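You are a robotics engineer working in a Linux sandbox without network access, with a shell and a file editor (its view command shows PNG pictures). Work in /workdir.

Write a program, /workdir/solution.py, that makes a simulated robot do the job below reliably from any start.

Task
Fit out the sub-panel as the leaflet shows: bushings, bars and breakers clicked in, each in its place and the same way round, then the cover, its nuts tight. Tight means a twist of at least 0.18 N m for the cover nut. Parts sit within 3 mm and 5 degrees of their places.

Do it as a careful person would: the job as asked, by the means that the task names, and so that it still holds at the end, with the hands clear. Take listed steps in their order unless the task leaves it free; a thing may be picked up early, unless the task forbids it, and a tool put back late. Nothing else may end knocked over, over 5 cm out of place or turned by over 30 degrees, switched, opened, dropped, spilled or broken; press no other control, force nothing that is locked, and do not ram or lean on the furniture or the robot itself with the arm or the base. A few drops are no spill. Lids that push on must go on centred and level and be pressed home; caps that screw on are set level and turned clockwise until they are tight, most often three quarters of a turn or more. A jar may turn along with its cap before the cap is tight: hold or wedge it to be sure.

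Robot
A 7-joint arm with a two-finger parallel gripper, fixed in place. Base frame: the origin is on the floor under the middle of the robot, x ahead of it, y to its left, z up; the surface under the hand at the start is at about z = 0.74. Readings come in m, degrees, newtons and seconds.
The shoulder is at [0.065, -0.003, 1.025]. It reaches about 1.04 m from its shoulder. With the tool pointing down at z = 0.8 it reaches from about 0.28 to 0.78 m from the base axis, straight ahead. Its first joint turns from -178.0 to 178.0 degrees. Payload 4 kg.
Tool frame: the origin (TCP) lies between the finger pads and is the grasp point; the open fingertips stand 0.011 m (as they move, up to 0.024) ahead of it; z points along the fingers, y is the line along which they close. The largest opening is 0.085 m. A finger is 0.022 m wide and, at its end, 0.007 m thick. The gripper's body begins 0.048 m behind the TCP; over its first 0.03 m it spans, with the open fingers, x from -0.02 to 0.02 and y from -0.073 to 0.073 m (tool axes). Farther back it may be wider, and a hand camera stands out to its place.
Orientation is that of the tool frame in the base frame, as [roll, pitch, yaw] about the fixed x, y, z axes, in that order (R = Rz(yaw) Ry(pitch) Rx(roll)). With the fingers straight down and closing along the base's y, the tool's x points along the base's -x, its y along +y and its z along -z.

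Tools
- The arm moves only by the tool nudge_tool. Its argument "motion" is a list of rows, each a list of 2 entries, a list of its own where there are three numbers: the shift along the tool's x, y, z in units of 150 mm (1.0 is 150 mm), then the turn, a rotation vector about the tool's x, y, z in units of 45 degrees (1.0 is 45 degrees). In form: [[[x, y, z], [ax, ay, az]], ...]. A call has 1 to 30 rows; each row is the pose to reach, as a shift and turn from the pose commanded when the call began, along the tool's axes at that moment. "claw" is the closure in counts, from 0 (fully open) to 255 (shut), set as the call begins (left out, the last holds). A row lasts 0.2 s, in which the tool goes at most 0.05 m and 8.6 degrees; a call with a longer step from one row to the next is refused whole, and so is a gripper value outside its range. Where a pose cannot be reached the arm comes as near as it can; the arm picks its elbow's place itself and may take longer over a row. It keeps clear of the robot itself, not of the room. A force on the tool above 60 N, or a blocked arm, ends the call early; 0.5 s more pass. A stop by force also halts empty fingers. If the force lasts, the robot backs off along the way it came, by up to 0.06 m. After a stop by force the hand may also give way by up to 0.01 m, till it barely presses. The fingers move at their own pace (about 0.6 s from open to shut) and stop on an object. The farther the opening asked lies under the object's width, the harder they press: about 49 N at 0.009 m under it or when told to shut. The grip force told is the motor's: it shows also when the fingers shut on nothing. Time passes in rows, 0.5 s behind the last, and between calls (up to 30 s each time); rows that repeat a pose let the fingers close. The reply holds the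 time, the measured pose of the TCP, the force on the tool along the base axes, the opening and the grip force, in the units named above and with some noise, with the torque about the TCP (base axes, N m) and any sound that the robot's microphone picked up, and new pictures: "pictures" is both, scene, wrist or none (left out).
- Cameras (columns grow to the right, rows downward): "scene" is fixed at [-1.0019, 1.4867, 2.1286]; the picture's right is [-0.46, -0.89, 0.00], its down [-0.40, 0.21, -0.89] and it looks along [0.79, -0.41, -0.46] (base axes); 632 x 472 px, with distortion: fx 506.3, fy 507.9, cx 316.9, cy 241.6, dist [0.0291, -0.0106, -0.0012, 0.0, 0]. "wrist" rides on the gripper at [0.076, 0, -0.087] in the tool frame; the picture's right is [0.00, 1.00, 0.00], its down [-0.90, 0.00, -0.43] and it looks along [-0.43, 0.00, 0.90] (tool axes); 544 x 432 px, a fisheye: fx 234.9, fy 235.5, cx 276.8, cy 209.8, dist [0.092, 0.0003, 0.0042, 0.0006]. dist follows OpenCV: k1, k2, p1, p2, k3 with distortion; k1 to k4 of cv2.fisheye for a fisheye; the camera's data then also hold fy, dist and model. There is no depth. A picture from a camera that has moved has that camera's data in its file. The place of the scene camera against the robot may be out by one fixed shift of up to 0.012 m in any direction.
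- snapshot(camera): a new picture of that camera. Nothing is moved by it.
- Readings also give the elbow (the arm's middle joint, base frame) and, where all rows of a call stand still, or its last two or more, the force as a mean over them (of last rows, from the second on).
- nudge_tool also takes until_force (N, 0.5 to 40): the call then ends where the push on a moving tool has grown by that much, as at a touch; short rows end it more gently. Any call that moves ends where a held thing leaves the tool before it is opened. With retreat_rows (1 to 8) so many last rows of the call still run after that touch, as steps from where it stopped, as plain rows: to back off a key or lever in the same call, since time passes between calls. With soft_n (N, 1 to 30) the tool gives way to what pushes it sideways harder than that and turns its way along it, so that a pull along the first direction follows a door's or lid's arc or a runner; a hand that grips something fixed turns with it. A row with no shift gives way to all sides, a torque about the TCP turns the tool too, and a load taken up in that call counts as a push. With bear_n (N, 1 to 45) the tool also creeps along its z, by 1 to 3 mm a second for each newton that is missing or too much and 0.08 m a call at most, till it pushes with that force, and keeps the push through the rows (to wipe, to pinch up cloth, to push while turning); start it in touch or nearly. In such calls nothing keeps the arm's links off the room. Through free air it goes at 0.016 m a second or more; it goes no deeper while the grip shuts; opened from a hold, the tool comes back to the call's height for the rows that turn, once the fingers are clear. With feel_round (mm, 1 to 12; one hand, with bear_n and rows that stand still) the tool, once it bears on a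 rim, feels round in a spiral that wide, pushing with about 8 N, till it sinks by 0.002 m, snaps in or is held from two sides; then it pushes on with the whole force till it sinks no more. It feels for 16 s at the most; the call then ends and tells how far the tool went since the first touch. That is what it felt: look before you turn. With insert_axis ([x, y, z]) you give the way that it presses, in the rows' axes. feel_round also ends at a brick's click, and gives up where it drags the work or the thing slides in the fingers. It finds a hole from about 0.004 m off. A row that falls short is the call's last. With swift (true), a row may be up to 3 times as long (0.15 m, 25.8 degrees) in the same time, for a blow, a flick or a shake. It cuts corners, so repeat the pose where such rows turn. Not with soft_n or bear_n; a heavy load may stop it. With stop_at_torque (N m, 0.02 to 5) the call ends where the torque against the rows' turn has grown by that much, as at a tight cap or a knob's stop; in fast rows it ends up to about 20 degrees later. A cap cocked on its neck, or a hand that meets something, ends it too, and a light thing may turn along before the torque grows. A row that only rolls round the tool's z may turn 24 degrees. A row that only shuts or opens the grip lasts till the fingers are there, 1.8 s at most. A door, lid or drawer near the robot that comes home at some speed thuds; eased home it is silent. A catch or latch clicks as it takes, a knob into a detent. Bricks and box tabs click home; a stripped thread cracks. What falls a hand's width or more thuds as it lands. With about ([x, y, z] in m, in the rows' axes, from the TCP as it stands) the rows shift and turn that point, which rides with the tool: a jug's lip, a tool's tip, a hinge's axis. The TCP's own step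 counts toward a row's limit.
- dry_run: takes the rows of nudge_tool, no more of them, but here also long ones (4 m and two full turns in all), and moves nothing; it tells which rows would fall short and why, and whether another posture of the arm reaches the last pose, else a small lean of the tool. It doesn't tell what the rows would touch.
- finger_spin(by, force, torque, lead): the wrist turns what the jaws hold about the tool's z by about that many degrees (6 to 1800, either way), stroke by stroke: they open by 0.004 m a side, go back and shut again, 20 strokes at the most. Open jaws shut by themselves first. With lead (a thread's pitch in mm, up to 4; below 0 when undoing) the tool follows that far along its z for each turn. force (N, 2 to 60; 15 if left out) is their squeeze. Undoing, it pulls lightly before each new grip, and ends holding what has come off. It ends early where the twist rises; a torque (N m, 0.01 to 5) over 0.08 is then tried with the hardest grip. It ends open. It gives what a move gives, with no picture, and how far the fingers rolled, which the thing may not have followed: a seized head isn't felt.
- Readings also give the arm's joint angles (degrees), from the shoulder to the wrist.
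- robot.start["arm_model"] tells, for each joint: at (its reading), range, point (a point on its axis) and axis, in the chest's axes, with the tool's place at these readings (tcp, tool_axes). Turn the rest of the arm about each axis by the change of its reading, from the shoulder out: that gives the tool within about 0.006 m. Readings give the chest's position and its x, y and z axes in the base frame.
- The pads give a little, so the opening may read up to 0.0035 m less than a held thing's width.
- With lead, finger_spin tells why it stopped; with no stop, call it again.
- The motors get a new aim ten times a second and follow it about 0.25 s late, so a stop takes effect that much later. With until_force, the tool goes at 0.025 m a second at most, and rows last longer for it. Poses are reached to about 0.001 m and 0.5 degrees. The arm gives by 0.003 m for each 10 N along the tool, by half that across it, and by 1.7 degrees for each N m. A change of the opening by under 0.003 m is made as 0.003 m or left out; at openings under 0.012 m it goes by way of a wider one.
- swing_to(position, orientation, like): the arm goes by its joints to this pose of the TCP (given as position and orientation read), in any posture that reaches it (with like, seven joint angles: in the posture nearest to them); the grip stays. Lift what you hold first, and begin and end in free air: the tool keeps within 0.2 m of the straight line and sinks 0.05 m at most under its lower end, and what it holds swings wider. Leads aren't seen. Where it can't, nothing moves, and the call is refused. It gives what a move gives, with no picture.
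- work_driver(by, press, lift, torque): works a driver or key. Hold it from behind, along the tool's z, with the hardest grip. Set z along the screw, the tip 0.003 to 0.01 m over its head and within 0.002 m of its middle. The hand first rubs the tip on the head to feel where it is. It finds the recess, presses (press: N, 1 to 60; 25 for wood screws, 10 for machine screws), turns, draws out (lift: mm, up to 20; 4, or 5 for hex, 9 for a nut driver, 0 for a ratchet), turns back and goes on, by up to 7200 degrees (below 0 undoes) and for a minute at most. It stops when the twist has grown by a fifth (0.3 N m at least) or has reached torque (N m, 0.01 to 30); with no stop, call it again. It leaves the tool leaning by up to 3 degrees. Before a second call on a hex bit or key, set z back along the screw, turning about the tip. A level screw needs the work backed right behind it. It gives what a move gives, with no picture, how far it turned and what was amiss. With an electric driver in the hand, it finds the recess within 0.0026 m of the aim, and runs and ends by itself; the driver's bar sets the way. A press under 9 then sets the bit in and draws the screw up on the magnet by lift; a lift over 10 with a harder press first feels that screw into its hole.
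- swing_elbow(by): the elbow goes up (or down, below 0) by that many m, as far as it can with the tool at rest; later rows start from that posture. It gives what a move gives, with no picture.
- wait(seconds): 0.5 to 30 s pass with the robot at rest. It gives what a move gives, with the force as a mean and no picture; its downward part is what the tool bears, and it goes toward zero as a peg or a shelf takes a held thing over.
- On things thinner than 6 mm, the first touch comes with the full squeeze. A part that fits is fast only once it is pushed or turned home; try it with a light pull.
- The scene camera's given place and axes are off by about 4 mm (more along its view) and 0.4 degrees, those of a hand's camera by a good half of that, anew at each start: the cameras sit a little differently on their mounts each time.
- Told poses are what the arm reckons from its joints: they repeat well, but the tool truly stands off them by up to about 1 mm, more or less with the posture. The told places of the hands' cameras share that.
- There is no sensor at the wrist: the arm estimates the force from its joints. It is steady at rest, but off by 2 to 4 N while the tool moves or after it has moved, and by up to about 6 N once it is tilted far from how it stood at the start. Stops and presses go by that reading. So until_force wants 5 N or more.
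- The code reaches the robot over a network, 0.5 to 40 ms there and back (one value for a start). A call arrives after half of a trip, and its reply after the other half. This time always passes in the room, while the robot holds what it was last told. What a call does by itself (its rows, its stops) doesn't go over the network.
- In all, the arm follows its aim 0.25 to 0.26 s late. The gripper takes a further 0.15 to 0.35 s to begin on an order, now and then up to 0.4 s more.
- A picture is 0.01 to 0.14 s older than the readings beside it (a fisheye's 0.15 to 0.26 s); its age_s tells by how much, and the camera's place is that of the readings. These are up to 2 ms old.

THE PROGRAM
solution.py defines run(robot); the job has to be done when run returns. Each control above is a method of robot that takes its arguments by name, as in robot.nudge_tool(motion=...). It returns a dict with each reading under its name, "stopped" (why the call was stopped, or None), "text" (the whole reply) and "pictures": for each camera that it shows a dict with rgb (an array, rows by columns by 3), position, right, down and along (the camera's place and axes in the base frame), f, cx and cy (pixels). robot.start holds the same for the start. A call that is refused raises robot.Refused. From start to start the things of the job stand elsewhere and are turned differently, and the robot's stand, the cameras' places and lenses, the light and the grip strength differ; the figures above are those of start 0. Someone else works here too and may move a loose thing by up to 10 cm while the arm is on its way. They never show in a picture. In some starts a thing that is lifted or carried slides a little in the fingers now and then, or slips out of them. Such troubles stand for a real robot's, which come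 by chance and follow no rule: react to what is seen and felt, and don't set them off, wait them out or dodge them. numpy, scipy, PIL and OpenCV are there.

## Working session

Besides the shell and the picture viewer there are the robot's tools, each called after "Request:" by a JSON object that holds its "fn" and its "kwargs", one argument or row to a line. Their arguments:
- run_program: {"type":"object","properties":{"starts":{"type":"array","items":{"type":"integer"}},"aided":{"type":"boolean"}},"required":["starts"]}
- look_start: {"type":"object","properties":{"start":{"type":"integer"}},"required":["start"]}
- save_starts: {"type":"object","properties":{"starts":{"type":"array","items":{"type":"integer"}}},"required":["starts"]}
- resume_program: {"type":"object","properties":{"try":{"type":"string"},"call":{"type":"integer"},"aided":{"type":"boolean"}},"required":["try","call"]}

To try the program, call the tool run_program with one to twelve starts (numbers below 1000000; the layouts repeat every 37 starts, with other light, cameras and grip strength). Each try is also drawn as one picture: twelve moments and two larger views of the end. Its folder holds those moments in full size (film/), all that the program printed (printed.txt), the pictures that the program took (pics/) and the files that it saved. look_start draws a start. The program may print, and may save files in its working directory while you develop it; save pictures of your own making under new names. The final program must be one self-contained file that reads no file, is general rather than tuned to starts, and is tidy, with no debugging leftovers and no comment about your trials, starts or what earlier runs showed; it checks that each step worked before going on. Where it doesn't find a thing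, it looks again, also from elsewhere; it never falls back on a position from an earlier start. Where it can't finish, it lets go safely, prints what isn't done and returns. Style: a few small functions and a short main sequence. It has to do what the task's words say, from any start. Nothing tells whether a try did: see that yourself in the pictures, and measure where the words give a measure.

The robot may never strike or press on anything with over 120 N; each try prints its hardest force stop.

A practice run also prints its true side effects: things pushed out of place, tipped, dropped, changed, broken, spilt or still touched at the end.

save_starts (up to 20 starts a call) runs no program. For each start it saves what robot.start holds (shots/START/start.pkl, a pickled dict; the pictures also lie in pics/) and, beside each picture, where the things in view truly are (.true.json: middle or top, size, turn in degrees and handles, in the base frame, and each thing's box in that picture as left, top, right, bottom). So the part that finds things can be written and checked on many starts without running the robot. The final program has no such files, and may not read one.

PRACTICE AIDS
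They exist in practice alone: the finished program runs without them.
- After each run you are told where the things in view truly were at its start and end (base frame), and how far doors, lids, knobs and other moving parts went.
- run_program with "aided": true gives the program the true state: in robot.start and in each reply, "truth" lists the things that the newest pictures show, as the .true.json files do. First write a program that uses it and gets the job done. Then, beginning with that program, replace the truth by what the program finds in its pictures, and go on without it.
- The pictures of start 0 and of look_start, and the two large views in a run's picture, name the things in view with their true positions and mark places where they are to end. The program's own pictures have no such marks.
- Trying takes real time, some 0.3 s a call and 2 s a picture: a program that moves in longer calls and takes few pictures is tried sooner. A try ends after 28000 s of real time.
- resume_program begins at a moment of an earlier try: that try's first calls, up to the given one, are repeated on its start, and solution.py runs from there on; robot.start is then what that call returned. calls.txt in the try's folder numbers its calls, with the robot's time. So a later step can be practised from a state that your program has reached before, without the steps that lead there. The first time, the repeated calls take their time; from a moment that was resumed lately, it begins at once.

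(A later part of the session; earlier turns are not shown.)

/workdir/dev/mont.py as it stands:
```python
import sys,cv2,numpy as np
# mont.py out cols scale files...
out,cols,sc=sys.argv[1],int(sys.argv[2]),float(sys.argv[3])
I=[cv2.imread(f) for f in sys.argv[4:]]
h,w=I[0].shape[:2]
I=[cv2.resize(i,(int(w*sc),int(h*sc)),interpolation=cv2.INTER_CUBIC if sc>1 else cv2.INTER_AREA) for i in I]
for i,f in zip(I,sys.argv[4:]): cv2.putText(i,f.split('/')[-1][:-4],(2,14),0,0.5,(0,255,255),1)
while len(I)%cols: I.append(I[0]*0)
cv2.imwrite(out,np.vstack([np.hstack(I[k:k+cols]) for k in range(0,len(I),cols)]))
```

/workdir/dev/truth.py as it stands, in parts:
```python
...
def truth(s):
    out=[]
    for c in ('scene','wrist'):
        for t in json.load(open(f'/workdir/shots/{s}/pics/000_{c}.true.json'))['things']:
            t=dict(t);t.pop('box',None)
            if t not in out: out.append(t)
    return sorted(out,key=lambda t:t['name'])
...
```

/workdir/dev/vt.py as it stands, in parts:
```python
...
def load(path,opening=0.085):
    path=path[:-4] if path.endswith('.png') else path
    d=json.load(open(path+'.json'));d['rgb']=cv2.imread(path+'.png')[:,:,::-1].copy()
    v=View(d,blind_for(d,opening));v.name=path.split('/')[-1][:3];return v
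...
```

```bash
cd /workdir && cat src/a_geom.py src/b_shapes.py
```

```text
"""Fit out the sub-panel: bushings, bars, breakers, cover and cover nuts.

Every thing has a simple solid model. Its pose comes from fitting that model to pictures of the hand camera.
Grasps are planned against a height map of the bench; a part that lies on its side, or cannot be reached the
right way, is first set down on a free spot and taken anew. Lengths are metres and angles degrees; only the
drawings of the shapes are in millimetres. A pose is a 4 x 4 matrix.
"""
import functools
import itertools

import cv2
import numpy as np
from scipy.spatial.transform import Rotation

BENCH_Z = 0.74
SHOULDER = np.array([0.06, 0.0, 1.025])
X, Y, Z = np.eye(3)


class Trouble(Exception):
    """A step did not work."""


# ---------------------------------------------------------------- poses

def shift(x=0.0, y=0.0, z=0.0):
    pose = np.eye(4)
    pose[:3, 3] = x, y, z
    return pose


def turn(axis, degrees=1.0):
    pose = np.eye(4)
    pose[:3, :3] = Rotation.from_rotvec(np.multiply(axis, degrees), degrees=True).as_matrix()
    return pose


def inverse(pose):
    return np.linalg.inv(pose)


def carry(pose, points):
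    """Points of a frame (or of each of many frames) in the outer frame."""
    return points @ np.swapaxes(pose[..., :3, :3], -1, -2) + pose[..., None, :3, 3]


def rotation_of(pose):
    return Rotation.from_matrix(pose[..., :3, :3]).as_rotvec(degrees=True)


def norm(vectors):
    return np.linalg.norm(vectors, axis=-1)


def unit(vectors):
    return vectors / (norm(vectors)[..., None] + 1e-12)


def heading(degrees):
    return turn(Z, degrees)[:3, 0]


def gap(a, b):
    """Distance and angle between two poses."""
    return norm(a[:3, 3] - b[:3, 3]), norm(rotation_of(inverse(a) @ b))


def lean(pose):
    """Angle between a pose's z and the vertical."""
    return np.degrees(np.arccos(np.clip(pose[..., 2, 2], -1, 1)))


def lattice(*axes):
    return np.stack(np.meshgrid(*axes, indexing="ij"), -1).reshape(-1, len(axes))


def spread(low, high, step):
    return np.linspace(low, high, int(np.ceil((high - low) / step - 1e-6)) + 1)


# ---------------------------------------------------------------- shapes

# Mean and spread of each paint: log brightness, red minus green, green minus blue (see colour_features).
PAINTS = {
    "bench": ((0.00, 0.20, 0.28), (0.35, 0.04, 0.06)),
    "wood": ((0.25, 0.18, 0.28), (0.35, 0.04, 0.06)),
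    "black": ((-0.85, 0.00, 0.00), (0.35, 0.05, 0.06)),
    "grey": ((0.00, -0.03, -0.04), (0.35, 0.04, 0.06)),
    "white": ((0.45, 0.01, 0.02), (0.25, 0.04, 0.06)),
    "steel": ((0.10, 0.00, 0.00), (0.45, 0.04, 0.06)),
    "brass": ((0.00, 0.30, 0.70), (0.40, 0.10, 0.20)),
    "yellow": ((0.05, 0.30, 0.90), (0.35, 0.10, 0.25)),
    "copper": ((0.05, 0.45, 0.25), (0.50, 0.15, 0.10)),
    "blue": ((-0.35, -0.40, -0.70), (0.35, 0.12, 0.20)),
    "green": ((-0.35, -0.55, 0.45), (0.35, 0.20, 0.15)),
    "red": ((-0.40, 1.00, 0.00), (0.35, 0.35, 0.10)),
}
PAINT = {name: index for index, name in enumerate(PAINTS)}
PAINT_MEAN, PAINT_SPREAD = np.array(list(PAINTS.values()), np.float32).transpose(1, 0, 2)


def box(paint, x, y, z, axis=-1):
    """A block; each extent is a (low, high) pair or a half size."""
    return PAINT[paint], axis, [np.sort(e) if np.ndim(e) else (-e, e) for e in (x, y, z)]


def around(middle, half):
    return middle - half, middle + half


def rod(paint, x, y, radius, z):
    """A cylinder along z."""
    return box(paint, around(x, radius), around(y, radius), z, axis=2)


class Shape:
    """A solid made of blocks and cylinders."""

    def __init__(self, *solids):
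        self.paint = np.array([s[0] for s in solids])
        self.axis = np.array([s[1] for s in solids])
        self.low, self.high = np.array([s[2] for s in solids], float).transpose(2, 0, 1) / 1000
        self.middle, self.half = (self.low + self.high) / 2, (self.high - self.low) / 2
        self.radial = (self.axis[:, None] >= 0) & (self.axis[:, None] != np.arange(3))
        self.corners = lattice(*zip(self.low.min(0), self.high.max(0)))
        self.centre = self.corners.mean(0)
        self.radius = norm(self.corners[0] - self.centre)

    def cast(self, origins, rays):
        """For each ray: the distance to the solid that it meets (or inf), that solid (or -1) and its face."""
        rays = np.where(abs(rays) < 1e-6, 1e-6, rays).astype(np.float32)
        origins = np.broadcast_to(origins, rays.shape).astype(np.float32)
        depth, solid, face = np.full(len(rays), np.inf), np.full(len(rays), -1), np.zeros(len(rays), int)
        for index, (middle, half, radial) in enumerate(zip(self.middle, self.half, self.radial)):
            offset = middle.astype(np.float32) - origins
            mid, reach = offset / rays, half.astype(np.float32) / abs(rays)
            enter, leave = mid - reach, mid + reach
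            at = np.flatnonzero(np.maximum(np.maximum(enter[:, 0], enter[:, 1]), enter[:, 2])
                                <= np.minimum(np.minimum(leave[:, 0], leave[:, 1]), leave[:, 2]))
            enter, leave = enter[at], leave[at]
            if radial.any():
                ray, off = rays[at][:, radial], offset[at][:, radial]
                square = (ray * ray).sum(1)
                nearest = (ray * off).sum(1) / square
                inside = half[radial][0] ** 2 - ((off - ray * nearest[:, None]) ** 2).sum(1)
                chord = np.sign(inside) * np.sqrt(abs(inside) / square)
                enter[:, radial], leave[:, radial] = (nearest - chord)[:, None], (nearest + chord)[:, None]
            first = enter.max(1)
            hit = (first <= leave.min(1)) & (first > 0) & (first < depth[at])
            depth[at[hit]], solid[at[hit]], face[at[hit]] = first[hit], index, enter[hit].argmax(1)
        return depth, solid, face

    def distance(self, points):
        """Signed distance of points from the shape."""
        offset = abs(points[..., None, :] - self.middle)
        over = np.where(self.radial, norm(offset * self.radial)[..., None], offset) - self.half
        outside = np.maximum(over, 0) * np.where(self.radial, np.sqrt(0.5), 1)
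        return (norm(outside) + np.minimum(over.max(-1), 0)).min(-1)

    @functools.cache
    def skin(self, step):
        """Points all over the surface."""
        points = []
        for low, high, middle, half, radial in zip(self.low, self.high, self.middle, self.half, self.radial):
            offset = lattice(*[spread(a, b, step) for a, b in zip(low, high)]) - middle
            offset = offset[(abs(offset) > half - 1e-9).any(1)]
            if radial.any():
                offset[:, radial] = unit(offset[:, radial]) * abs(offset[:, radial]).max(1, keepdims=True)
            points.append(offset + middle)
        points = np.concatenate(points)
        return points[self.distance(points) > -1e-4]

    @functools.cache
    def creases(self):
        """Points on the edges, each with the edge's direction."""
        step, edges = max(0.002, self.radius / 40), []
        for middle, half, axis in zip(self.middle, self.half, self.axis):
            for k in range(3) if axis < 0 else [axis]:
                along, u, v = np.roll(np.eye(3), -k, 0)
                if axis < 0:
                    places = spread(-half[k], half[k], step)[1:-1]
                    edges += [(middle + t * along + half * (a * u + b * v), along)
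                              for t in places for a in (-1, 1) for b in (-1, 1)]
                else:
                    count = max(6, int(2 * np.pi * (half @ u) / step))
                    edges += [(middle + half * (end * along + np.cos(a) * u + np.sin(a) * v), np.cos(a) * v - np.sin(a) * u)
                              for a in np.arange(count) * 2 * np.pi / count for end in (-1, 1)]
        edges = np.array(edges)
        return edges[self.distance(edges[:, 0]) > -1e-4]

    def edges(self, eye):
        """The creases and, as seen from the eye, the outlines of the cylinders."""
        edges = []
        for middle, half, axis, radial in zip(self.middle, self.half, self.axis, self.radial):
            if axis >= 0 and half[axis] > 0.0015:
                along, toward = np.eye(3)[axis], (eye - middle) * radial
                facing = min(half[radial][0] / norm(toward), 1)
                side = np.cross(along, unit(toward)) * np.sqrt(1 - facing ** 2)
                edges += [(middle + t * along + half * (facing * unit(toward) + sign * side), along)
                          for t in spread(-half[axis], half[axis], 0.0015)[1:-1] for sign in (-1, 1)]
        return np.concatenate([self.creases(), np.reshape(edges, (-1, 2, 3))])


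def breaker(paint, toggle, poles=1, extra=()):
    half = 12.5 * poles - 0.4
    screws = [rod("brass", 25 * k - 12.5 * (poles - 1), 29, 4, (53.5, 55)) for k in range(poles)]
    holes = [box("black", around(25 * k - 12.5 * (poles - 1), 4), (37, 37.6), (37, 44)) for k in range(poles)]
    return Shape(box(paint, half, 37.5, (10, 53.5)), box(paint, half, 21, (53.5, 70)), box(paint, half - 2.5, 25, (0, 10)),
                 box(toggle, half - 4.2, (-7.5, -1), (70, 79)), box("white", 10, (-19.5, -11), (70, 70.1)),
                 *screws, *holes, *extra)


def bar(paint, screw):
    places = np.linspace(-30, 30, 6)
    return Shape(box(paint, 37.5, 6, (0, 19.2)), *[rod(screw, x, 0, 3.2, (19.2, 21)) for x in places],
                 *[box("black", around(x, 2), 6.1, around(11.5, 2), axis=1) for x in places])


def frame(paint, x, y, wall, z):
    """Four walls inside the given outline."""
    (left, right), (front, back) = x, y
    return [box(paint, x, (front, front + wall), z), box(paint, x, (back - wall, back), z),
            box(paint, (left, left + wall), y, z), box(paint, (right - wall, right), y, z)]


SLOT_X = 25.4 * (np.arange(8) - 3.5)
SOCKET_X, SOCKET_Y = (-60, 0, 60), -77
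HOLDER_X, HOLDER_Y = 48, 68
STUDS = [(x, y) for x in (-108, 108) for y in (-93, 93)]

SHAPES = {
    "can": Shape(
        box("grey", 125, 110, (0, 2)), *frame("grey", (-125, 125), (-110, 110), 2.8, (0, 70)),
        *[box("grey", (x * 96 / 108, x * 124 / 108), (y * 81 / 93, y * 109 / 93), (67, 70)) for x, y in STUDS],
        *[rod("steel", x, y, 2.9, (70, 82.5)) for x, y in STUDS],
        box("black", 105.3, 26, (0, 12)), box("black", 105.3, (-46.3, -26), (0, 21.5)), box("black", 105.3, (26, 42.3), (0, 21.5)),
        *[box("black", around(x, 2.6), 26, (0, 21.5)) for x in 25.4 * np.arange(-4, 5)],
        *[box("copper", around(x, 5.1), 18.1, (12, 12.4)) for x in SLOT_X],
        *[rod("grey", x, SOCKET_Y, 15, (0, 22)) for x in SOCKET_X],
        *[rod("black", x, SOCKET_Y, 10.5, (22, 22.1)) for x in SOCKET_X],
        *[solid for paint, x in (("white", -HOLDER_X), ("green", HOLDER_X)) for solid in (
            box(paint, around(x, 41), around(HOLDER_Y, 9.4), (0, 30)),
            *frame(paint, around(x, 41), around(HOLDER_Y, 9.4), 2.7, (30, 36)))]),
    "cover": Shape(
        box("grey", 125, (23.5, 110), (0, 2)), box("grey", 125, (-110, -23.5), (0, 2)),
        box("grey", (-125, -103.3), 23.5, (0, 2)), box("grey", (103.3, 125), 23.5, (0, 2)),
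        box("black", 30, around(-45, 4.8), (2, 22)), box("black", 30, around(45, 4.8), (2, 22)),
        box("white", (-30, 70), (64.7, 94.7), (2, 2.1)), rod("yellow", -64, 69, 10, (2, 2.1)),
        *[rod("black", x, y, 4, (2, 2.1)) for x, y in STUDS]),
    "bushing": Shape(rod("blue", 0, 0, 11.7, (13, 34.3)), rod("blue", 0, 0, 14.3, (9, 13)), rod("blue", 0, 0, 9.7, (1, 9)),
                     rod("black", 0, 0, 6.8, (34.3, 34.4))),
    "ground bar": bar("brass", "green"),
    "neutral bar": bar("steel", "steel"),
    "double breaker": breaker("black", "yellow", poles=2),
    "lighting breaker": breaker("black", "blue"),
    "outlet breaker": breaker("grey", "red"),
    "arc fault breaker": breaker("white", "black", extra=[box("green", 6, (8, 17), (70, 72))]),
    "nut": Shape(rod("black", 0, 0, 12.5, (5, 15)), rod("black", 0, 0, 7, (0, 5))),
    "parts board": Shape(
        box("wood", 131, 146, (0, 6)), *frame("wood", (-131, 131), (-146, 146), 6, (0, 12)),
        *[box("wood", (-124, end), around(y, 6), (6, 17)) for y, end in ((126.5, 124), (63.5, 124), (19.5, 18), (-43.5, 18))],
        *[rod("wood", x, -108, 17, (6, 17)) for x in (-80, 0, 80)]),
    "cover board": Shape(
        box("wood", 133, 146, (0, 6)), *frame("wood", (-133, 133), (-146, 146), 6, (0, 12)),
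        *[box("wood", around(x, 5), (-58, 122), (6, 18)) for x in (-69, 69)]),
    "leaflet": Shape(box("white", 210, (0, 297), (-3, 0))),
}
```

```bash
cd /workdir && cat src/c_vision.py src/e_arm.py
```

```text
# ---------------------------------------------------------------- pictures

BENCH_COLOUR = np.array([1.17, 1.0, 0.74])
TO_OPPONENT = np.array([[1 / 3, 1, 0], [1 / 3, -1, 1], [1 / 3, 0, -1]])


def colour_features(colour):
    """Log brightness and two hues from brightness, red minus green and green minus blue."""
    level = colour[..., :1] + np.float32(0.07)
    return np.concatenate([np.log(level), colour[..., 1:] / level], -1)


def likeness(features, paint):
    """How well colours suit a paint, from 0 to 1."""
    off = (features - PAINT_MEAN[paint]) / PAINT_SPREAD[paint]
    return (1 + np.einsum("...k,...k", off, off) / 8) ** -3


class View:
    """A picture of the hand camera. All views share the correction of the camera's mount."""
    mount = np.eye(4)

    def __init__(self, picture, blind=()):
        self.rgb = np.ascontiguousarray(picture["rgb"], np.uint8)
        self.told = shift(*picture["position"])
        self.told[:3, :3] = Rotation.from_matrix(np.transpose([picture[k] for k in ("right", "down", "along")])).as_matrix()
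        self.focal = np.array([picture["f"], picture["fy"]])
        self.centre = np.array([picture["cx"], picture["cy"]])
        angles = np.linspace(0, 1.6, 801)
        self.lens = angles, angles * np.polyval([*picture["dist"][::-1], 1], angles ** 2)
        self.clear = np.zeros(self.rgb.shape[:2], np.uint8)
        cv2.circle(self.clear, self.centre.astype(int), int(1.11 * picture["f"]), 1, -1)
        self.clear[[0, -1]] = self.clear[:, [0, -1]] = 0
        for points in blind:
            cv2.fillConvexPoly(self.clear, cv2.convexHull(self.project(points).astype(np.int32)), 0)
        self.clear = cv2.erode(self.clear, np.ones((5, 5)))
        self.balance = self.balance_on_bench()

    @property
    def pose(self):
        return self.told @ View.mount

    @property
    def eye(self):
        return self.pose[:3, 3]

    def balance_on_bench(self):
        """The matrix that takes the picture's colours to those of a bench in standard light."""
        colours = self.rgb[::4, ::4][self.clear[::4, ::4] > 0].astype(float)
        level, red, yellow = colour_features(colours @ TO_OPPONENT / 140).T
        tan = (abs(level) < 0.6) & (abs(red - 0.18) < 0.1) & (abs(yellow - 0.28) < 0.1)
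        bench = np.median(colours[tan], 0) if tan.sum() > 100 else 140 * BENCH_COLOUR
        return ((BENCH_COLOUR / bench)[:, None] * TO_OPPONENT).astype(np.float32)

    def project(self, points):
        pose = self.pose
        local = (points - pose[:3, 3]) @ pose[:3, :3]
        aside = np.hypot(local[..., 0], local[..., 1]) + 1e-9
        bent = np.interp(np.arctan2(aside, local[..., 2]), *self.lens)
        return local[..., :2] * (bent / aside)[..., None] * self.focal + self.centre

    def rays(self, pixels):
        flat = (pixels - self.centre) / self.focal
        angle = np.interp(norm(flat), *self.lens[::-1])[..., None]
        return np.concatenate([unit(flat) * np.sin(angle), np.cos(angle)], -1) @ self.pose[:3, :3].T

    def shows(self, pixels):
        column, row = np.moveaxis(np.clip(pixels + 0.5, 0, np.array(self.clear.shape[::-1]) - 1).astype(int), -1, 0)
        return self.clear[row, column] > 0

    def colours(self, pixels):
        """Brightness, red minus green and green minus blue at a table of pixels."""
        return cv2.remap(self.rgb, pixels.astype(np.float32), None, cv2.INTER_CUBIC) @ self.balance


class Thing:
    """A shape at a pose."""

    def __init__(self, kind, pose):
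        self.kind, self.shape, self.pose = kind, SHAPES[kind], pose

    @property
    def centre(self):
        return carry(self.pose, self.shape.centre[None])[0]

    def cast(self, eye, rays):
        back = inverse(self.pose)
        return self.shape.cast(carry(back, eye[None]), rays @ back[:3, :3].T)


def backdrop(things, eye, rays):
    """Distance and paint of what the rays meet among the things, or else on the bench."""
    depth, paint = np.full(len(rays), np.inf), np.full(len(rays), PAINT["bench"])
    for thing in things:
        toward = thing.centre - eye
        near = np.flatnonzero(toward @ toward - np.maximum(rays @ toward, 0) ** 2 < thing.shape.radius ** 2)
        if len(near):
            distance, solid, _ = thing.cast(eye, rays[near])
            nearer = distance < depth[near]
            depth[near[nearer]], paint[near[nearer]] = distance[nearer], thing.shape.paint[solid[nearer]]
    return depth, paint


# ---------------------------------------------------------------- fitting a shape to edges

def visible_edges(thing, view, others):
    """Edge points that the view should show: their places, pixels, normals, and the paints on their two sides."""
    eye = view.eye
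    edges = thing.shape.edges(carry(inverse(thing.pose), eye[None])[0])
    points = carry(thing.pose, edges[:, 0])
    pixels = view.project(points)
    along = view.project(points + 0.001 * edges[:, 1] @ thing.pose[:3, :3].T) - pixels
    keep = view.shows(pixels) & (norm(along) * norm(points - eye) > 0.0003 * view.focal[0])
    points, pixels, normals = points[keep], pixels[keep], unit(along[keep])[:, ::-1] * (1, -1)
    rays = view.rays(np.concatenate([pixels + side * normals for side in (-1.2, -0.1, 0.1, 1.2)]))
    depth, solid, face = (a.reshape(4, -1) for a in thing.cast(eye, rays))
    other_depth, other_paint = (a.reshape(4, -1) for a in backdrop(others, eye, rays))
    paint = np.where((solid >= 0) & (depth < other_depth + 0.003), thing.shape.paint[solid], other_paint)
    distance = norm(points - eye)
    keep = (depth[1:3].max(0) > distance - 0.001) & (other_depth[1:3].min(0) > distance - 0.003)
    keep &= (paint[1] != paint[2]) | (face[1] != face[2]) | (depth[1:3].max(0) > distance + 0.002)
    return points[keep], pixels[keep], normals[keep], paint[[0, 3]][:, keep]


def edge_clues(thing, view, others, reach):
    """For each visible edge point: its place, how its pixel moves with it, and where the picture has such edges."""
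    points, pixels, normals, paints = visible_edges(thing, view, others)
    if len(points) < 5:
        return None
    offsets = np.arange(-reach - 2, reach + 2.1, 0.5)
    across = pixels[:, None] + offsets[:, None] * normals[:, None]
    along = normals[:, None, ::-1] * (0.7, -0.7)
    colours = (view.colours(across + along) + view.colours(across - along)) / 2
    features = colour_features(colours)
    change = norm((colours[:, 4:-2] - colours[:, 2:-4]) * (1, 0.8, 0.8))
    left, centre, right = change[:, :-2], change[:, 1:-1], change[:, 2:]
    peak = (centre >= left) & (centre > right) & view.shows(across[:, 4:-4])
    places = offsets[4:-4] + 0.25 * (right - left) / np.maximum(2 * centre - left - right, 1e-6)
    contrast = centre / (colours[:, 4:-4, 0] + 0.25)
    suits = (0.1 + likeness(features[:, :-8], paints[0, :, None])) * (0.1 + likeness(features[:, 8:], paints[1, :, None]))
    strength = peak * suits * contrast ** 2 / (contrast ** 2 + 0.1 ** 2)
    best = np.argsort(-strength, 1)[:, :3]
    slopes = np.einsum("knj,nj->nk", view.project(points + 1e-4 * np.eye(3)[:, None]) - pixels, normals) / 1e-4
    return points, slopes, np.take_along_axis(places * peak, best, 1), np.take_along_axis(strength, best, 1)


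def twist_rates(points, slopes, pose):
    """How pixels move as their points follow a shift and turn along the axes of a pose."""
    return np.hstack([slopes @ pose[:3, :3], np.radians(np.cross(points - pose[:3, 3], slopes)) @ pose[:3, :3]])


def twist(step):
    return shift(*step[:3]) @ turn(step[3:])


def settle(rates, places, strengths, blurs, slack, wish):
    """The step that brings most edge points onto edges, as the tolerance shrinks, and each point's match."""
    step = np.zeros(rates.shape[1])
    for blur in blurs:
        weights = strengths * np.exp(-0.5 * ((places - (rates @ step)[:, None]) / blur) ** 2)
        total = weights.sum(1) + 0.08
        match = weights.sum(1) / total
        step = np.linalg.solve(rates.T @ (rates * match[:, None]) / (8 * blur ** 2) + np.diag(slack ** -2),
                               rates.T @ ((weights * places).sum(1) / total) / (8 * blur ** 2) + wish * slack ** -2)
    return step, match


def fit(thing, views, others=(), reaches=(8, 4, 2), slack=(0.01, 0.01, 0.01, 10, 10, 10), axes=np.eye(4)):
    """Move the thing until its edges lie on those of the pictures; gives the share of edges that do."""
    share = 0.0
    for reach in reaches:
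        clues = [c for c in (edge_clues(thing, view, others, reach) for view in views) if c]
        if not clues:
            break
        points, slopes, places, strengths = map(np.concatenate, zip(*clues))
        pivot = shift(*(thing.centre - axes[:3, 3])) @ axes
        step, match = settle(twist_rates(points, slopes, pivot), places, strengths,
                             np.geomspace(reach / 2, max(reach / 6, 0.5), 15), np.array(slack), np.zeros(6))
        thing.pose, share = pivot @ twist(step) @ inverse(pivot) @ thing.pose, match.mean()
    return share

# ---------------------------------------------------------------- arm and hand

UPPER_ARM, FOREARM, HAND = 0.4208, 0.3143, 0.3095
FULL_REACH = 0.722
OPEN = 0.085
DOWN = turn(Y, 180)
CAMERA = shift(0.076, 0, -0.087) @ turn(Y, -25.5) @ turn(Z, 90)


def wrist_of(tools):
    return tools[..., :3, 3] - HAND * tools[..., :3, 2] - SHOULDER


def joints_for(tools):
    """Joint angles for many tool poses, with the elbow up."""
    wrist = wrist_of(tools)
    span = norm(wrist)
    elbow = np.arccos(np.clip((span ** 2 - UPPER_ARM ** 2 - FOREARM ** 2) / (2 * UPPER_ARM * FOREARM), -1, 1))
    swing = np.arctan2(wrist[:, 1], wrist[:, 0])
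    lift = np.arccos(wrist[:, 2] / span) - np.arctan2(FOREARM * np.sin(elbow), UPPER_ARM + FOREARM * np.cos(elbow))
    hand = Rotation.from_euler("ZY", np.c_[swing, lift + elbow]).inv().as_matrix() @ tools[:, :3, :3] * (-1, -1, 1)
    return np.degrees(np.c_[swing, lift, 0 * lift, elbow, -np.arctan2(hand[:, 1, 2], hand[:, 0, 2]),
                            np.arccos(np.clip(hand[:, 2, 2], -1, 1)), -np.arctan2(hand[:, 2, 1], -hand[:, 2, 0])])


def tool_for(joints):
    swing, lift, _, elbow, roll, bend, spin = joints
    return (shift(*SHOULDER) @ turn(Z, swing) @ turn(Y, lift) @ shift(z=UPPER_ARM) @ turn(Y, elbow) @ shift(z=FOREARM)
            @ turn(Z, -roll) @ turn(Y, bend) @ shift(z=HAND) @ turn(Z, 180 - spin))


def reachable(tools):
    swing, _, _, elbow, roll, bend, spin = joints_for(tools).T
    return ((norm(wrist_of(tools)) < FULL_REACH) & (abs(swing) < 150) & (elbow < 138) & (abs(roll) < 110)
            & (bend > 14) & (bend < 112) & (abs(spin) < 158))


def tip_depth(opening):
    """How far the fingertips stand ahead of the tool's origin."""
    return np.sqrt(0.0575 ** 2 - (opening / 2 - 0.0057) ** 2) - 0.0332


def hand_blocks(opening):
    """The corners of convex blocks that enclose pads, fingers, palm, camera and wrist, in the tool frame."""
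    half, tip = opening / 2, tip_depth(opening)
    rings = [(0.011, half, half + 0.0075, tip), (0.011, half, half + 0.009, tip - 0.018),
             (0.0135, half, half + 0.016, tip - 0.0375), (0.0195, half, half + 0.031, tip - 0.045),
             (0.0195, 0.005, 0.062 + half * 0.3, -0.068), (0.0195, 0.005, 0.062 + half * 0.3, -0.095)]
    rings = [lattice((-x, x), (inner, outer), [z]) for x, inner, outer, z in rings]
    blocks = [np.vstack(pair) * (1, side, 1) for pair in itertools.pairwise(rings) for side in (-1, 1)]
    return blocks + [lattice((-0.032, 0.032), (-0.042, 0.042), (-0.063, -0.14)),
                     lattice((0.03, 0.095), (-0.025, 0.025), (-0.08, -0.13)),
                     lattice((-0.045, 0.045), (-0.045, 0.045), (-0.125, -0.36))]


def between(start, end, step=0.045, angle=8.0):
    """Poses on the straight way from one pose to another, without the first."""
    distance, degrees = gap(start, end)
    shares = spread(0, 1, 1 / max(distance / step, degrees / angle, 1))[1:]
    rotation = rotation_of(inverse(start) @ end)
    return [shift(*(s * (end - start)[:3, 3])) @ start @ turn(rotation, s) for s in shares]


def by_joints(start, end):
    """Poses on the way that the joints take from one pose to another."""
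    first, last = joints_for(np.array([start, end]))
    for count in itertools.count(1):
        poses = [tool_for(first + (last - first) * k / count) for k in range(count + 1)]
        if all(d < 0.045 and a < 8 for d, a in itertools.starmap(gap, itertools.pairwise(poses))):
            return poses[1:]


class Arm:
    """The robot with its last reading and an estimate of the pose that it was last told to take."""

    def __init__(self, robot):
        self.robot, self.reading = robot, robot.start
        self.aim, self.trust = self.pose, 0

    @property
    def pose(self):
        pose = shift(*self.reading["position"])
        pose[:3, :3] = Rotation.from_euler("xyz", self.reading["orientation"], degrees=True).as_matrix()
        return pose

    @property
    def opening(self):
        return self.reading["width"]

    def send(self, poses, **options):
        steps = inverse(self.aim) @ np.array(poses)
        rows = np.stack([steps[:, :3, 3] / 0.15, rotation_of(steps) / 45], 1)
        self.reading = self.robot.nudge_tool(motion=rows.tolist(), **options)
        if self.reading["stopped"] or "bear_n" in options or gap(self.pose, poses[-1])[0] > 0.0025:
            self.aim, self.trust = self.pose, 0
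        elif abs(rows).max() > 1e-6:
            miss = inverse(poses[-1]) @ self.pose
            self.trust = min(self.trust + 1, 5)
            self.aim = poses[-1] @ twist(np.r_[miss[:3, 3], rotation_of(miss)] / self.trust)

    def stay(self, rows=1, **options):
        self.send([self.aim] * rows, **options)

    def follow(self, poses, **options):
        """Go through poses in free air."""
        for first in range(0, len(poses), 28):
            stretch = poses[first:first + 28]
            self.send(between(self.aim, stretch[0]) + stretch[1:], **options)
            distance, degrees = gap(self.pose, stretch[-1])
            if self.reading["stopped"] or distance > 0.006 or degrees > 3:
                raise Trouble(f"the arm fell short ({self.reading['stopped']})")

    def move(self, pose, step=0.045, **options):
        self.follow(between(self.aim, pose, step), **options)

    def swing(self, pose):
        """Go to a pose with the elbow up."""
        self.reading = self.robot.swing_to(
            position=pose[:3, 3].tolist(), like=joints_for(pose[None])[0].tolist(),
            orientation=Rotation.from_matrix(pose[:3, :3]).as_euler("xyz", degrees=True).tolist())
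        self.aim, self.trust = self.pose, 1

    def grip(self, opening):
        self.stay(claw=int(np.clip(255 * (1 - opening / OPEN), 0, 255)))
```

```bash
cd /workdir && cat dev/vt.py dev/dims.py dev/exlib.py dev/ex4.py dev/truth.py
```

```text
import sys,json,glob,time,pickle
sys.path.insert(0,'/workdir');sys.path.insert(0,'/workdir/dev')
from lib import *
import lib
def blind_for(d,opening=0.085):
    T=shift(*d['position']);T[:3,:3]=np.transpose([d['right'],d['down'],d['along']])
    C=shift(0.076,0,-0.087);C[:3,:3]=np.transpose([[0,1,0],unit(np.array([-0.903,0,-0.4295])),unit(np.array([-0.4295,0,0.903]))])
    tool=T@inverse(C)
    if hasattr(lib,'hand_blocks'): return [carry(tool,b) for b in hand_blocks(opening)]
    B=[]
    for s in (-1,1):
        B+=[lattice((-.012,.012),(s*.041,s*.052),(-.03,.013)),lattice((-.018,.018),(s*.04,s*.076),(-.07,-.024)),lattice((-.02,.02),(s*.01,s*.05),(-.08,-.035))]
    B+=[lattice((-.038,.038),(-.04,.04),(-.09,-.063))]
    return [carry(tool,b) for b in B]
def load(path,opening=0.085):
    path=path[:-4] if path.endswith('.png') else path
    d=json.load(open(path+'.json'));d['rgb']=cv2.imread(path+'.png')[:,:,::-1].copy()
    v=View(d,blind_for(d,opening));v.name=path.split('/')[-1][:3];return v
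def views_of(folder): return [load(f) for f in sorted(glob.glob(folder+'/pics/*wrist.png'))]
def save(n,rgb): cv2.imwrite(n,np.ascontiguousarray(rgb[:,:,::-1]))
def overlay(things,view,others=(),size=400,focus=None,half=None,draw=True):
    focus=things[0] if focus is None else focus
    c=view.project(focus.centre[None])[0];half=half or min(280,1.15*view.focal[0]*focus.shape.radius/norm(focus.centre-view.eye)+4)
    s=size/(2*half);M=np.array([[s,0,size/2-s*c[0]],[0,s,size/2-s*c[1]]])
    im=cv2.warpAffine(view.rgb,M,(size,size),flags=cv2.INTER_CUBIC)
    for t in things if draw else []:
        p,uv,n,pa=visible_edges(t,view,[o for o in list(things)+list(others) if o is not t])
        for q in uv*s+M[:,2]: cv2.circle(im,(int(q[0]*16),int(q[1]*16)),12,(255,0,255),-1,cv2.LINE_AA,4)
    cv2.putText(im,getattr(view,'name',''),(2,12),0,.4,(255,255,0),1)
    return im
def mont(ims,cols,name='/workdir/tmp/a.png'):
    ims=list(ims)
    while len(ims)%cols: ims.append(ims[0]*0)
    save(name,np.vstack([np.hstack(ims[k:k+cols]) for k in range(0,len(ims),cols)]))
def near(V,t,k):
    L=[v for v in V if v.shows(v.project(carry(t.pose,t.shape.corners))).mean()>(.9 if t.shape.radius<.1 else .45)]
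    return sorted(L,key=lambda v:norm(v.eye-t.centre))[:k]
def show(p): 
    return '%s yaw %.2f lean %.2f'%((p[:3,3]*1000).round(2),np.degrees(np.arctan2(p[1,0],p[0,0])),lean(p))
KIND={'sub-panel can':'can','panel cover':'cover','cable bushing':'bushing','cover nut':'nut'}
def guesses(t):
    k=KIND.get(t['name'],t['name'])
    if k not in SHAPES: return []
    c=np.array([0,0,t['size'][2]/2]);out=[]
    if t['tilt']<3: R=[turn(Z,t['yaw'])]
    elif k in('bushing','nut'): R=[turn(Z,a)@turn(Y,t['tilt']) for a in range(0,360,15)]
    elif k=='cover': R=[turn(Z,t['yaw'])]
    elif 'bar' in k: R=[turn(Z,t['yaw'])@turn(X,s*t['tilt']) for s in(-1,1)]
    else: R=[turn(Z,t['yaw']+a)@turn(Y,s*t['tilt']) for s in(-1,1) for a in (0,90,180,270)]
    return [Thing(k,shift(*t['centre'])@r@shift(*-c)) for r in R]
def from_truth(L,V,n=6):
    T=[]
    for t in sorted(L,key=lambda t:t['tilt']):
        G=guesses(t)
        if not G: continue
        W=near(V,G[0],n)
        sc=[fit(g,W[:3],T,reaches=(3,),slack=(.001,)*3+(3,)*3) for g in G] if len(G)>1 else [0]
        g=G[int(np.argmax(sc))];g.truth=t;T.append(g)
    for g in T:
        g.share=fit(g,near(V,g,n),[o for o in T if o is not g],reaches=(3,2),slack=(.002,)*3+(3,)*3)
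    return T
def ortho(v,pose,c,half,n=300):
    g=np.mgrid[:n,:n];s=2*half/n
    P=np.stack([c[0]-half+g[1]*s,c[1]+half-g[0]*s,np.full((n,n),c[2])],-1)/1000
    uv=v.project(carry(pose,P.reshape(-1,3))).reshape(n,n,2)
    im=cv2.remap(v.rgb,uv.astype(np.float32),None,cv2.INTER_CUBIC);return im,v.shows(uv).mean()
def ring(im,c,half,x,y,r):
    s=len(im)/(2*half);cv2.circle(im,(int((x-c[0]+half)*s*16),int((c[1]+half-y)*s*16)),int(r*s*16),(255,0,255),1,cv2.LINE_AA,4)
from vt import *
import copy
def face_rates(shape,local,slopes):
    """rates wrt low/high of each solid (n, S*6)"""
    n=len(local);S=len(shape.low);J=np.zeros((n,S,2,3));done=np.zeros(n,bool)
    for s in range(S):
        off=local-shape.middle[s];h=shape.half[s];rad=shape.radial[s]
        if rad.any():
            r=norm(off*rad);ax=shape.axis[s];onr=abs(r-h[rad][0])<2e-5;ina=abs(off[:,ax])<h[ax]+2e-5;m=onr&ina&~done
            u=unit(off*rad);gr=(slopes*u).sum(1)
            for k in np.flatnonzero(rad):
                J[m,s,0,k]=slopes[m,k]/2-gr[m]/4;J[m,s,1,k]=slopes[m,k]/2+gr[m]/4
            for e,sg in enumerate((-1,1)):
                mm=m&(abs(off[:,ax]-sg*h[ax])<2e-5);J[mm,s,e,ax]=slopes[mm,ax]
        else:
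            on=abs(abs(off)-h)<2e-5;m=(abs(off)<h+2e-5).all(1)&(on.sum(1)>=2)&~done
            for k in range(3):
                for e,sg in enumerate((-1,1)):
                    mm=m&(abs(off[:,k]-sg*h[k])<2e-5);J[mm,s,e,k]=slopes[mm,k]
        done|=m
    return J.reshape(n,-1)
def refine(items,reach=3,slack=.002,rounds=1,which=None):
    """items: list of (thing, views, others) sharing one shape; print the face moves"""
    shape=items[0][0].shape;R=[];P=[];St=[]
    for t,V,O in items:
        for v in V:
            c=edge_clues(t,v,O,reach)
            if c is None: continue
            R.append(face_rates(shape,carry(inverse(t.pose),c[0]),c[1]@t.pose[:3,:3]));P.append(c[2]);St.append(c[3])
    R,P,St=map(np.concatenate,(R,P,St));n=R.shape[1]
    step,match=settle(R,P,St,np.geomspace(reach/2,.5,25),np.full(n,slack),np.zeros(n))
    cov=np.sqrt(np.diag(np.linalg.inv(R.T@(R*match[:,None])/2+np.eye(n)/slack**2))).reshape(-1,2,3)*1000
    step=step.reshape(-1,2,3)*1000;names=list(PAINTS)
    for s in which or range(len(step)):
        if shape.axis[s]>=0:
            d=(step[s,1]-step[s,0])[shape.radial[s]].mean()/2;print('   r %.1f>%.1f'%(shape.half[s][shape.radial[s]][0]*1000,shape.half[s][shape.radial[s]][0]*1000+d),((step[s,1]+step[s,0])/2).round(1),end=' ')
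        print(s,names[shape.paint[s]],'rod' if shape.axis[s]>=0 else '',' | '.join(' '.join(('%.1f>%.1f'%(b[k]*1000,b[k]*1000+step[s,e,k]) if cov[s,e,k]<.3 else '%.0f?'%(b[k]*1000)) for e,b in enumerate((shape.low[s],shape.high[s]))) for k in range(3)))
    print('match',match.mean())
def calibrate_dev(things_views,reaches=(8,4,2,2)):
    for reach in reaches:
        R=[];P=[];St=[];N=len(things_views)
        for i,(t,V) in enumerate(things_views):
            for v in V:
                c=edge_clues(t,v,[],reach)
                if c is None: continue
                J=np.zeros((len(c[0]),6*N+6));J[:,6*i:6*i+6]=twist_rates(c[0],c[1],t.pose);J[:,-6:]=-twist_rates(c[0],c[1],v.pose)
                R.append(J);P.append(c[2]);St.append(c[3])
        R,P,St=map(np.concatenate,(R,P,St))
        step,match=settle(R,P,St,np.geomspace(reach/2,max(reach/6,.5),15),np.array([.01,.01,1e-6,1e-3,1e-3,5]*N+[.003,.003,.003,.4,.4,.4]),np.zeros(6*N+6))
        for i,(t,V) in enumerate(things_views): t.pose=t.pose@twist(step[6*i:6*i+6])
        View.mount=View.mount@twist(step[-6:])
    return match.mean()

import pickle
def say(a,tag):
    r=a.reading;print(tag,'t',r['t'],'p',np.round(np.array(r['position'])*1000,1),'F',r.get('mean force',r['force']),'M',r['torque'],'w',r['width'],r['grasp_force'],'|',(r['stopped'] or '')[:40],'|',{k:v for k,v in r.items() if 'stopped' not in k and k not in('mean force','t','position','orientation','force','torque','width','grasp_force','stopped','text','pictures','joint angles','elbow',"joints allow a turn about the tool's z of",'chest position','chest axes','truth')})
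def up(T,z):
    T=T.copy();T[2,3]=max(T[2,3],z);return T
def hop(a,T,z=0.93,**kw):
    A=up(a.pose,z);B=up(T,z);a.follow(between(a.pose,A)+by_joints(A,B)+between(B,T),**kw)
def pic(a): a.stay(pictures='wrist')
def best(*Ts): return min(Ts,key=lambda T:abs(joints_for(T[None])[0,6]))
def flat(P): return shift(*P[:3,3])@turn(Z,np.degrees(np.arctan2(P[1,0],P[0,0])))
def tail(a): print('     >>',[l for l in a.reading['text'].split('\n') if not l.startswith(('t:','position','orientation','force','torque','width','grasp_f','joint','elbow','chest','mean f'))])
def err(a,T): return '%s %s'%(((a.pose-T)[:3,3]*1000).round(1),rotation_of(a.pose@inverse(T)).round(1))
def lift(a,h):
    T=shift(z=h)@a.pose;a.send(between(a.aim,T));print('   lift',err(a,T))
def joints(T):
    w=T[:3,3]-0.3095*T[:3,2]-[.06,0,1.025];d=np.linalg.norm(w)
    if d>0.72: return None
    j1=np.degrees(np.arctan2(w[1],w[0]));j4=np.degrees(np.arccos((d*d-.4208**2-.3143**2)/(2*.4208*.3143)))
    j2=np.degrees(np.arccos(w[2]/d)-np.arctan2(.3143*np.sin(np.radians(j4)),.4208+.3143*np.cos(np.radians(j4))))
    a,b,c=Rot.from_matrix((rz(j1)@ry(j2+j4)).T@T[:3,:3]@rz(180)).as_euler('ZYZ',degrees=True)
    q=np.array([j1,j2,0,j4,-a,b,-c])
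    return q if abs(a)<100 and 15<b<112 and abs(c)<160 and j4<140 else None
def run(robot):
    a=Arm(robot);k=Kin(robot.start)
    def u(y): return np.array([np.cos(np.radians(y)),np.sin(np.radians(y)),0])
    Z=np.array([0,0,1.])
    def swing(T):
        q=joints(T)
        a.last=robot.swing_to(position=list(T[:3,3]),orientation=list(Rot.from_matrix(T[:3,:3]).as_euler('xyz',degrees=True)),like=list(q));a.cmd=T
    def aim(eye,P,roll):
        d=unit(P-eye);h=u(roll);h=unit(h-d*(h@d))
        return cam_pose(eye,eye+d+0.26*h,h)
    S=np.array([.06,0,0])
    truth={}
    def note(r):
        for t in r.get('truth',[]): truth[(t['name'],tuple(t['centre']))]=t
    note(robot.start)
    for i,az in enumerate((85,50,15,-20)):
        T=aim(S+u(az)*.56+Z*1.22,S+u(az)*.68+Z*.74,az+180)
        if i==0:
            A=a.cmd.copy();A[2,3]=1.12;a.go(A);swing(T)
        travel(a,k,T,0.9,pictures='wrist');note(a.last)
    L=list(truth.values())
    can=np.array([t for t in L if t['name']=='sub-panel can'][0]['centre'])
    cover=np.array([t for t in L if t['name']=='panel cover'][0]['centre'])
    parts=np.array([t['centre'] for t in L if 'cover' not in t['name'] and 'can' not in t['name']])
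    def look(P,h,side,lean,roll):
        az=np.degrees(np.arctan2(P[1],P[0]-.06))
        for back in np.arange(0,.3,.02):
            eye=P+Z*h+u(az+side)*lean-u(az)*back
            T=aim(eye,P,az+roll)
            if joints(T) is not None and np.hypot(*(eye-S)[:2])<(0.8 if az<np.degrees(np.arctan2(can[1],can[0]-.06))-20 else .72):
                travel(a,k,T,0.9,pictures='wrist');note(a.last);return
        print('no view',P)
    m=(parts.min(0)+parts.max(0))/2;az=np.degrees(np.arctan2(m[1],m[0]-.06))
    for off,side,roll in ((-.08,-135,90),(.1,-60,120),(.1,60,180),(0,0,180),(-.08,135,-100),(-.08,180,-70)):
        look(m+u(az)*off,.27,side,.12 if side else 0,roll)
    for side,lean,roll in ((90,.05,-60),(180,.08,-110),(0,.03,180),(-90,.06,110),(-135,.08,50)): look(can,.24,side,lean,roll)
    for side,lean,roll in ((-120,.1,110),(0,0,180),(150,.12,-110)): look(cover*.6+.4*(cover-unit((cover-S)*[1,1,0])*.2),.28,side,lean,roll)
    yaw=[t['yaw'] for t in L if 'breaker' in t['name'] and t['tilt']==0 and t['yaw'] in (-45,-90)][0]+90
    look(can+u(yaw)*.2+u(yaw-90)*.1+Z*.02,.17,180,.13,50)
    json.dump(list(truth.values()),open('truth.json','w'))
import json,sys
def truth(s):
    out=[]
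    for c in ('scene','wrist'):
        for t in json.load(open(f'/workdir/shots/{s}/pics/000_{c}.true.json'))['things']:
            t=dict(t);t.pop('box',None)
            if t not in out: out.append(t)
    return sorted(out,key=lambda t:t['name'])
if __name__=='__main__':
    for s in sys.argv[1:]:
        print('start',s)
        for t in truth(s): print('  ',*[v for k,v in t.items()])
```

```bash
cd /workdir && ls data/ data/2/ data/2/pics | head -80; python3 -c "
import json
t=json.load(open('data/2/truth.json'))
print(type(t)); print(json.dumps(t)[:2500])"; ls runs/015_start1 runs/012_start1 | head -30
```

```text
data/:
0
1
10
11
12
13
14
15
16
17
18
19
2
20
21
22
23
24
3
4
5
6
7
8
9

data/2/:
calls.txt
film
film.png
pics
printed.txt
solution.py
truth.json

data/2/pics:
000_scene.json
000_scene.png
000_wrist.json
000_wrist.png
004_wrist.json
004_wrist.png
005_wrist.json
005_wrist.png
006_wrist.json
006_wrist.png
008_wrist.json
008_wrist.png
009_wrist.json
009_wrist.png
011_wrist.json
011_wrist.png
012_wrist.json
012_wrist.png
014_wrist.json
014_wrist.png
015_wrist.json
015_wrist.png
017_wrist.json
017_wrist.png
018_wrist.json
018_wrist.png
019_wrist.json
019_wrist.png
021_wrist.json
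021_wrist.png
022_wrist.json
022_wrist.png
024_wrist.json
024_wrist.png
025_wrist.json
025_wrist.png
027_wrist.json
027_wrist.png
028_wrist.json
028_wrist.png
032_wrist.json
032_wrist.png
<class 'list'>
[{"name": "sub-panel can", "centre": [0.488, 0.521, 0.781], "size": [0.25, 0.22, 0.083], "yaw": -47.0, "tilt": 0, "foot_top_z": [0.74, 0.823]}, {"name": "panel cover", "centre": [0.195, 0.745, 0.767], "size": [0.25, 0.22, 0.022], "yaw": 30.0, "tilt": 2, "foot_top_z": [0.75, 0.783]}, {"name": "double breaker", "centre": [0.609, 0.251, 0.787], "size": [0.05, 0.075, 0.08], "yaw": -45.0, "tilt": 0, "foot_top_z": [0.747, 0.827]}, {"name": "lighting breaker", "centre": [0.803, 0.358, 0.752], "size": [0.024, 0.075, 0.08], "yaw": -134.0, "tilt": 90, "foot_top_z": [0.74, 0.764]}, {"name": "cover nut", "centre": [0.069, 0.642, 0.753], "size": [0.026, 0.026, 0.015], "yaw": -45.0, "tilt": 0, "foot_top_z": [0.746, 0.761]}, {"name": "arc fault breaker", "centre": [0.626, 0.385, 0.787], "size": [0.024, 0.075, 0.08], "yaw": -45.0, "tilt": 0, "foot_top_z": [0.747, 0.827]}, {"name": "outlet breaker", "centre": [0.774, 0.238, 0.787], "size": [0.024, 0.075, 0.08], "yaw": -45.0, "tilt": 0, "foot_top_z": [0.747, 0.827]}, {"name": "lighting breaker", "centre": [0.555, 0.305, 0.787], "size": [0.024, 0.075, 0.08], "yaw": -45.0, "tilt": 0, "foot_top_z": [0.747, 0.827]}, {"name": "cable bushing", "centre": [0.613, 0.111, 0.764], "size": [0.029, 0.028, 0.034], "yaw": -45.0, "tilt": 0, "foot_top_z": [0.747, 0.781]}, {"name": "outlet breaker", "centre": [0.832, 0.174, 0.752], "size": [0.024, 0.075, 0.08], "yaw": -9.0, "tilt": 90, "foot_top_z": [0.74, 0.764]}, {"name": "arc fault breaker", "centre": [0.737, 0.275, 0.787], "size": [0.024, 0.075, 0.08], "yaw": -45.0, "tilt": 0, "foot_top_z": [0.747, 0.827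]}, {"name": "ground bar", "centre": [0.66, 0.161, 0.756], "size": [0.075, 0.012, 0.02], "yaw": -45.0, "tilt": 0, "foot_top_z": [0.746, 0.766]}, {"name": "neutral bar", "centre": [0.711, 0.191, 0.752], "size": [0.075, 0.012, 0.02], "yaw": 6.0, "tilt": 90, "foot_top_z": [0.746, 0.758]}, {"name": "cable bushing", "centre": [0.5, 0.224, 0.764], "size": [0.029, 0.028, 0.034], "yaw": -45.0, "tilt": 0, "foot_top_z": [0.747, 0.781]}, {"name": "cable bushing", "centre": [0.556, 0.168, 0.764], "size": [0.029, 0.028, 0.034], "yaw": -45.0, "tilt": 0, "foot_top_z": [0.747, 0.781]}, {"name": "cover nut", "centre": [-0.006, 0.686, 0.747], "size": [0.026, 0.026, 0.015], "yaw": -64.0, "tilt": 0, "foot_top_z": [0.74, 0.755]}]
runs/012_start1:
calls.txt
film
film.png
pics
printed.txt
solution.py

runs/015_start1:
calls.txt
film
film.png
pics
printed.txt
solution.py
```

```bash
cd /workdir && python3 dev/mont.py tmp/a.png 3 1 data/2/pics/004_wrist.png data/2/pics/005_wrist.png data/2/pics/006_wrist.png data/2/pics/008_wrist.png data/2/pics/009_wrist.png data/2/pics/012_wrist.png data/2/pics/018_wrist.png data/2/pics/025_wrist.png data/2/pics/000_wrist.png
```

```text
(no output)
```

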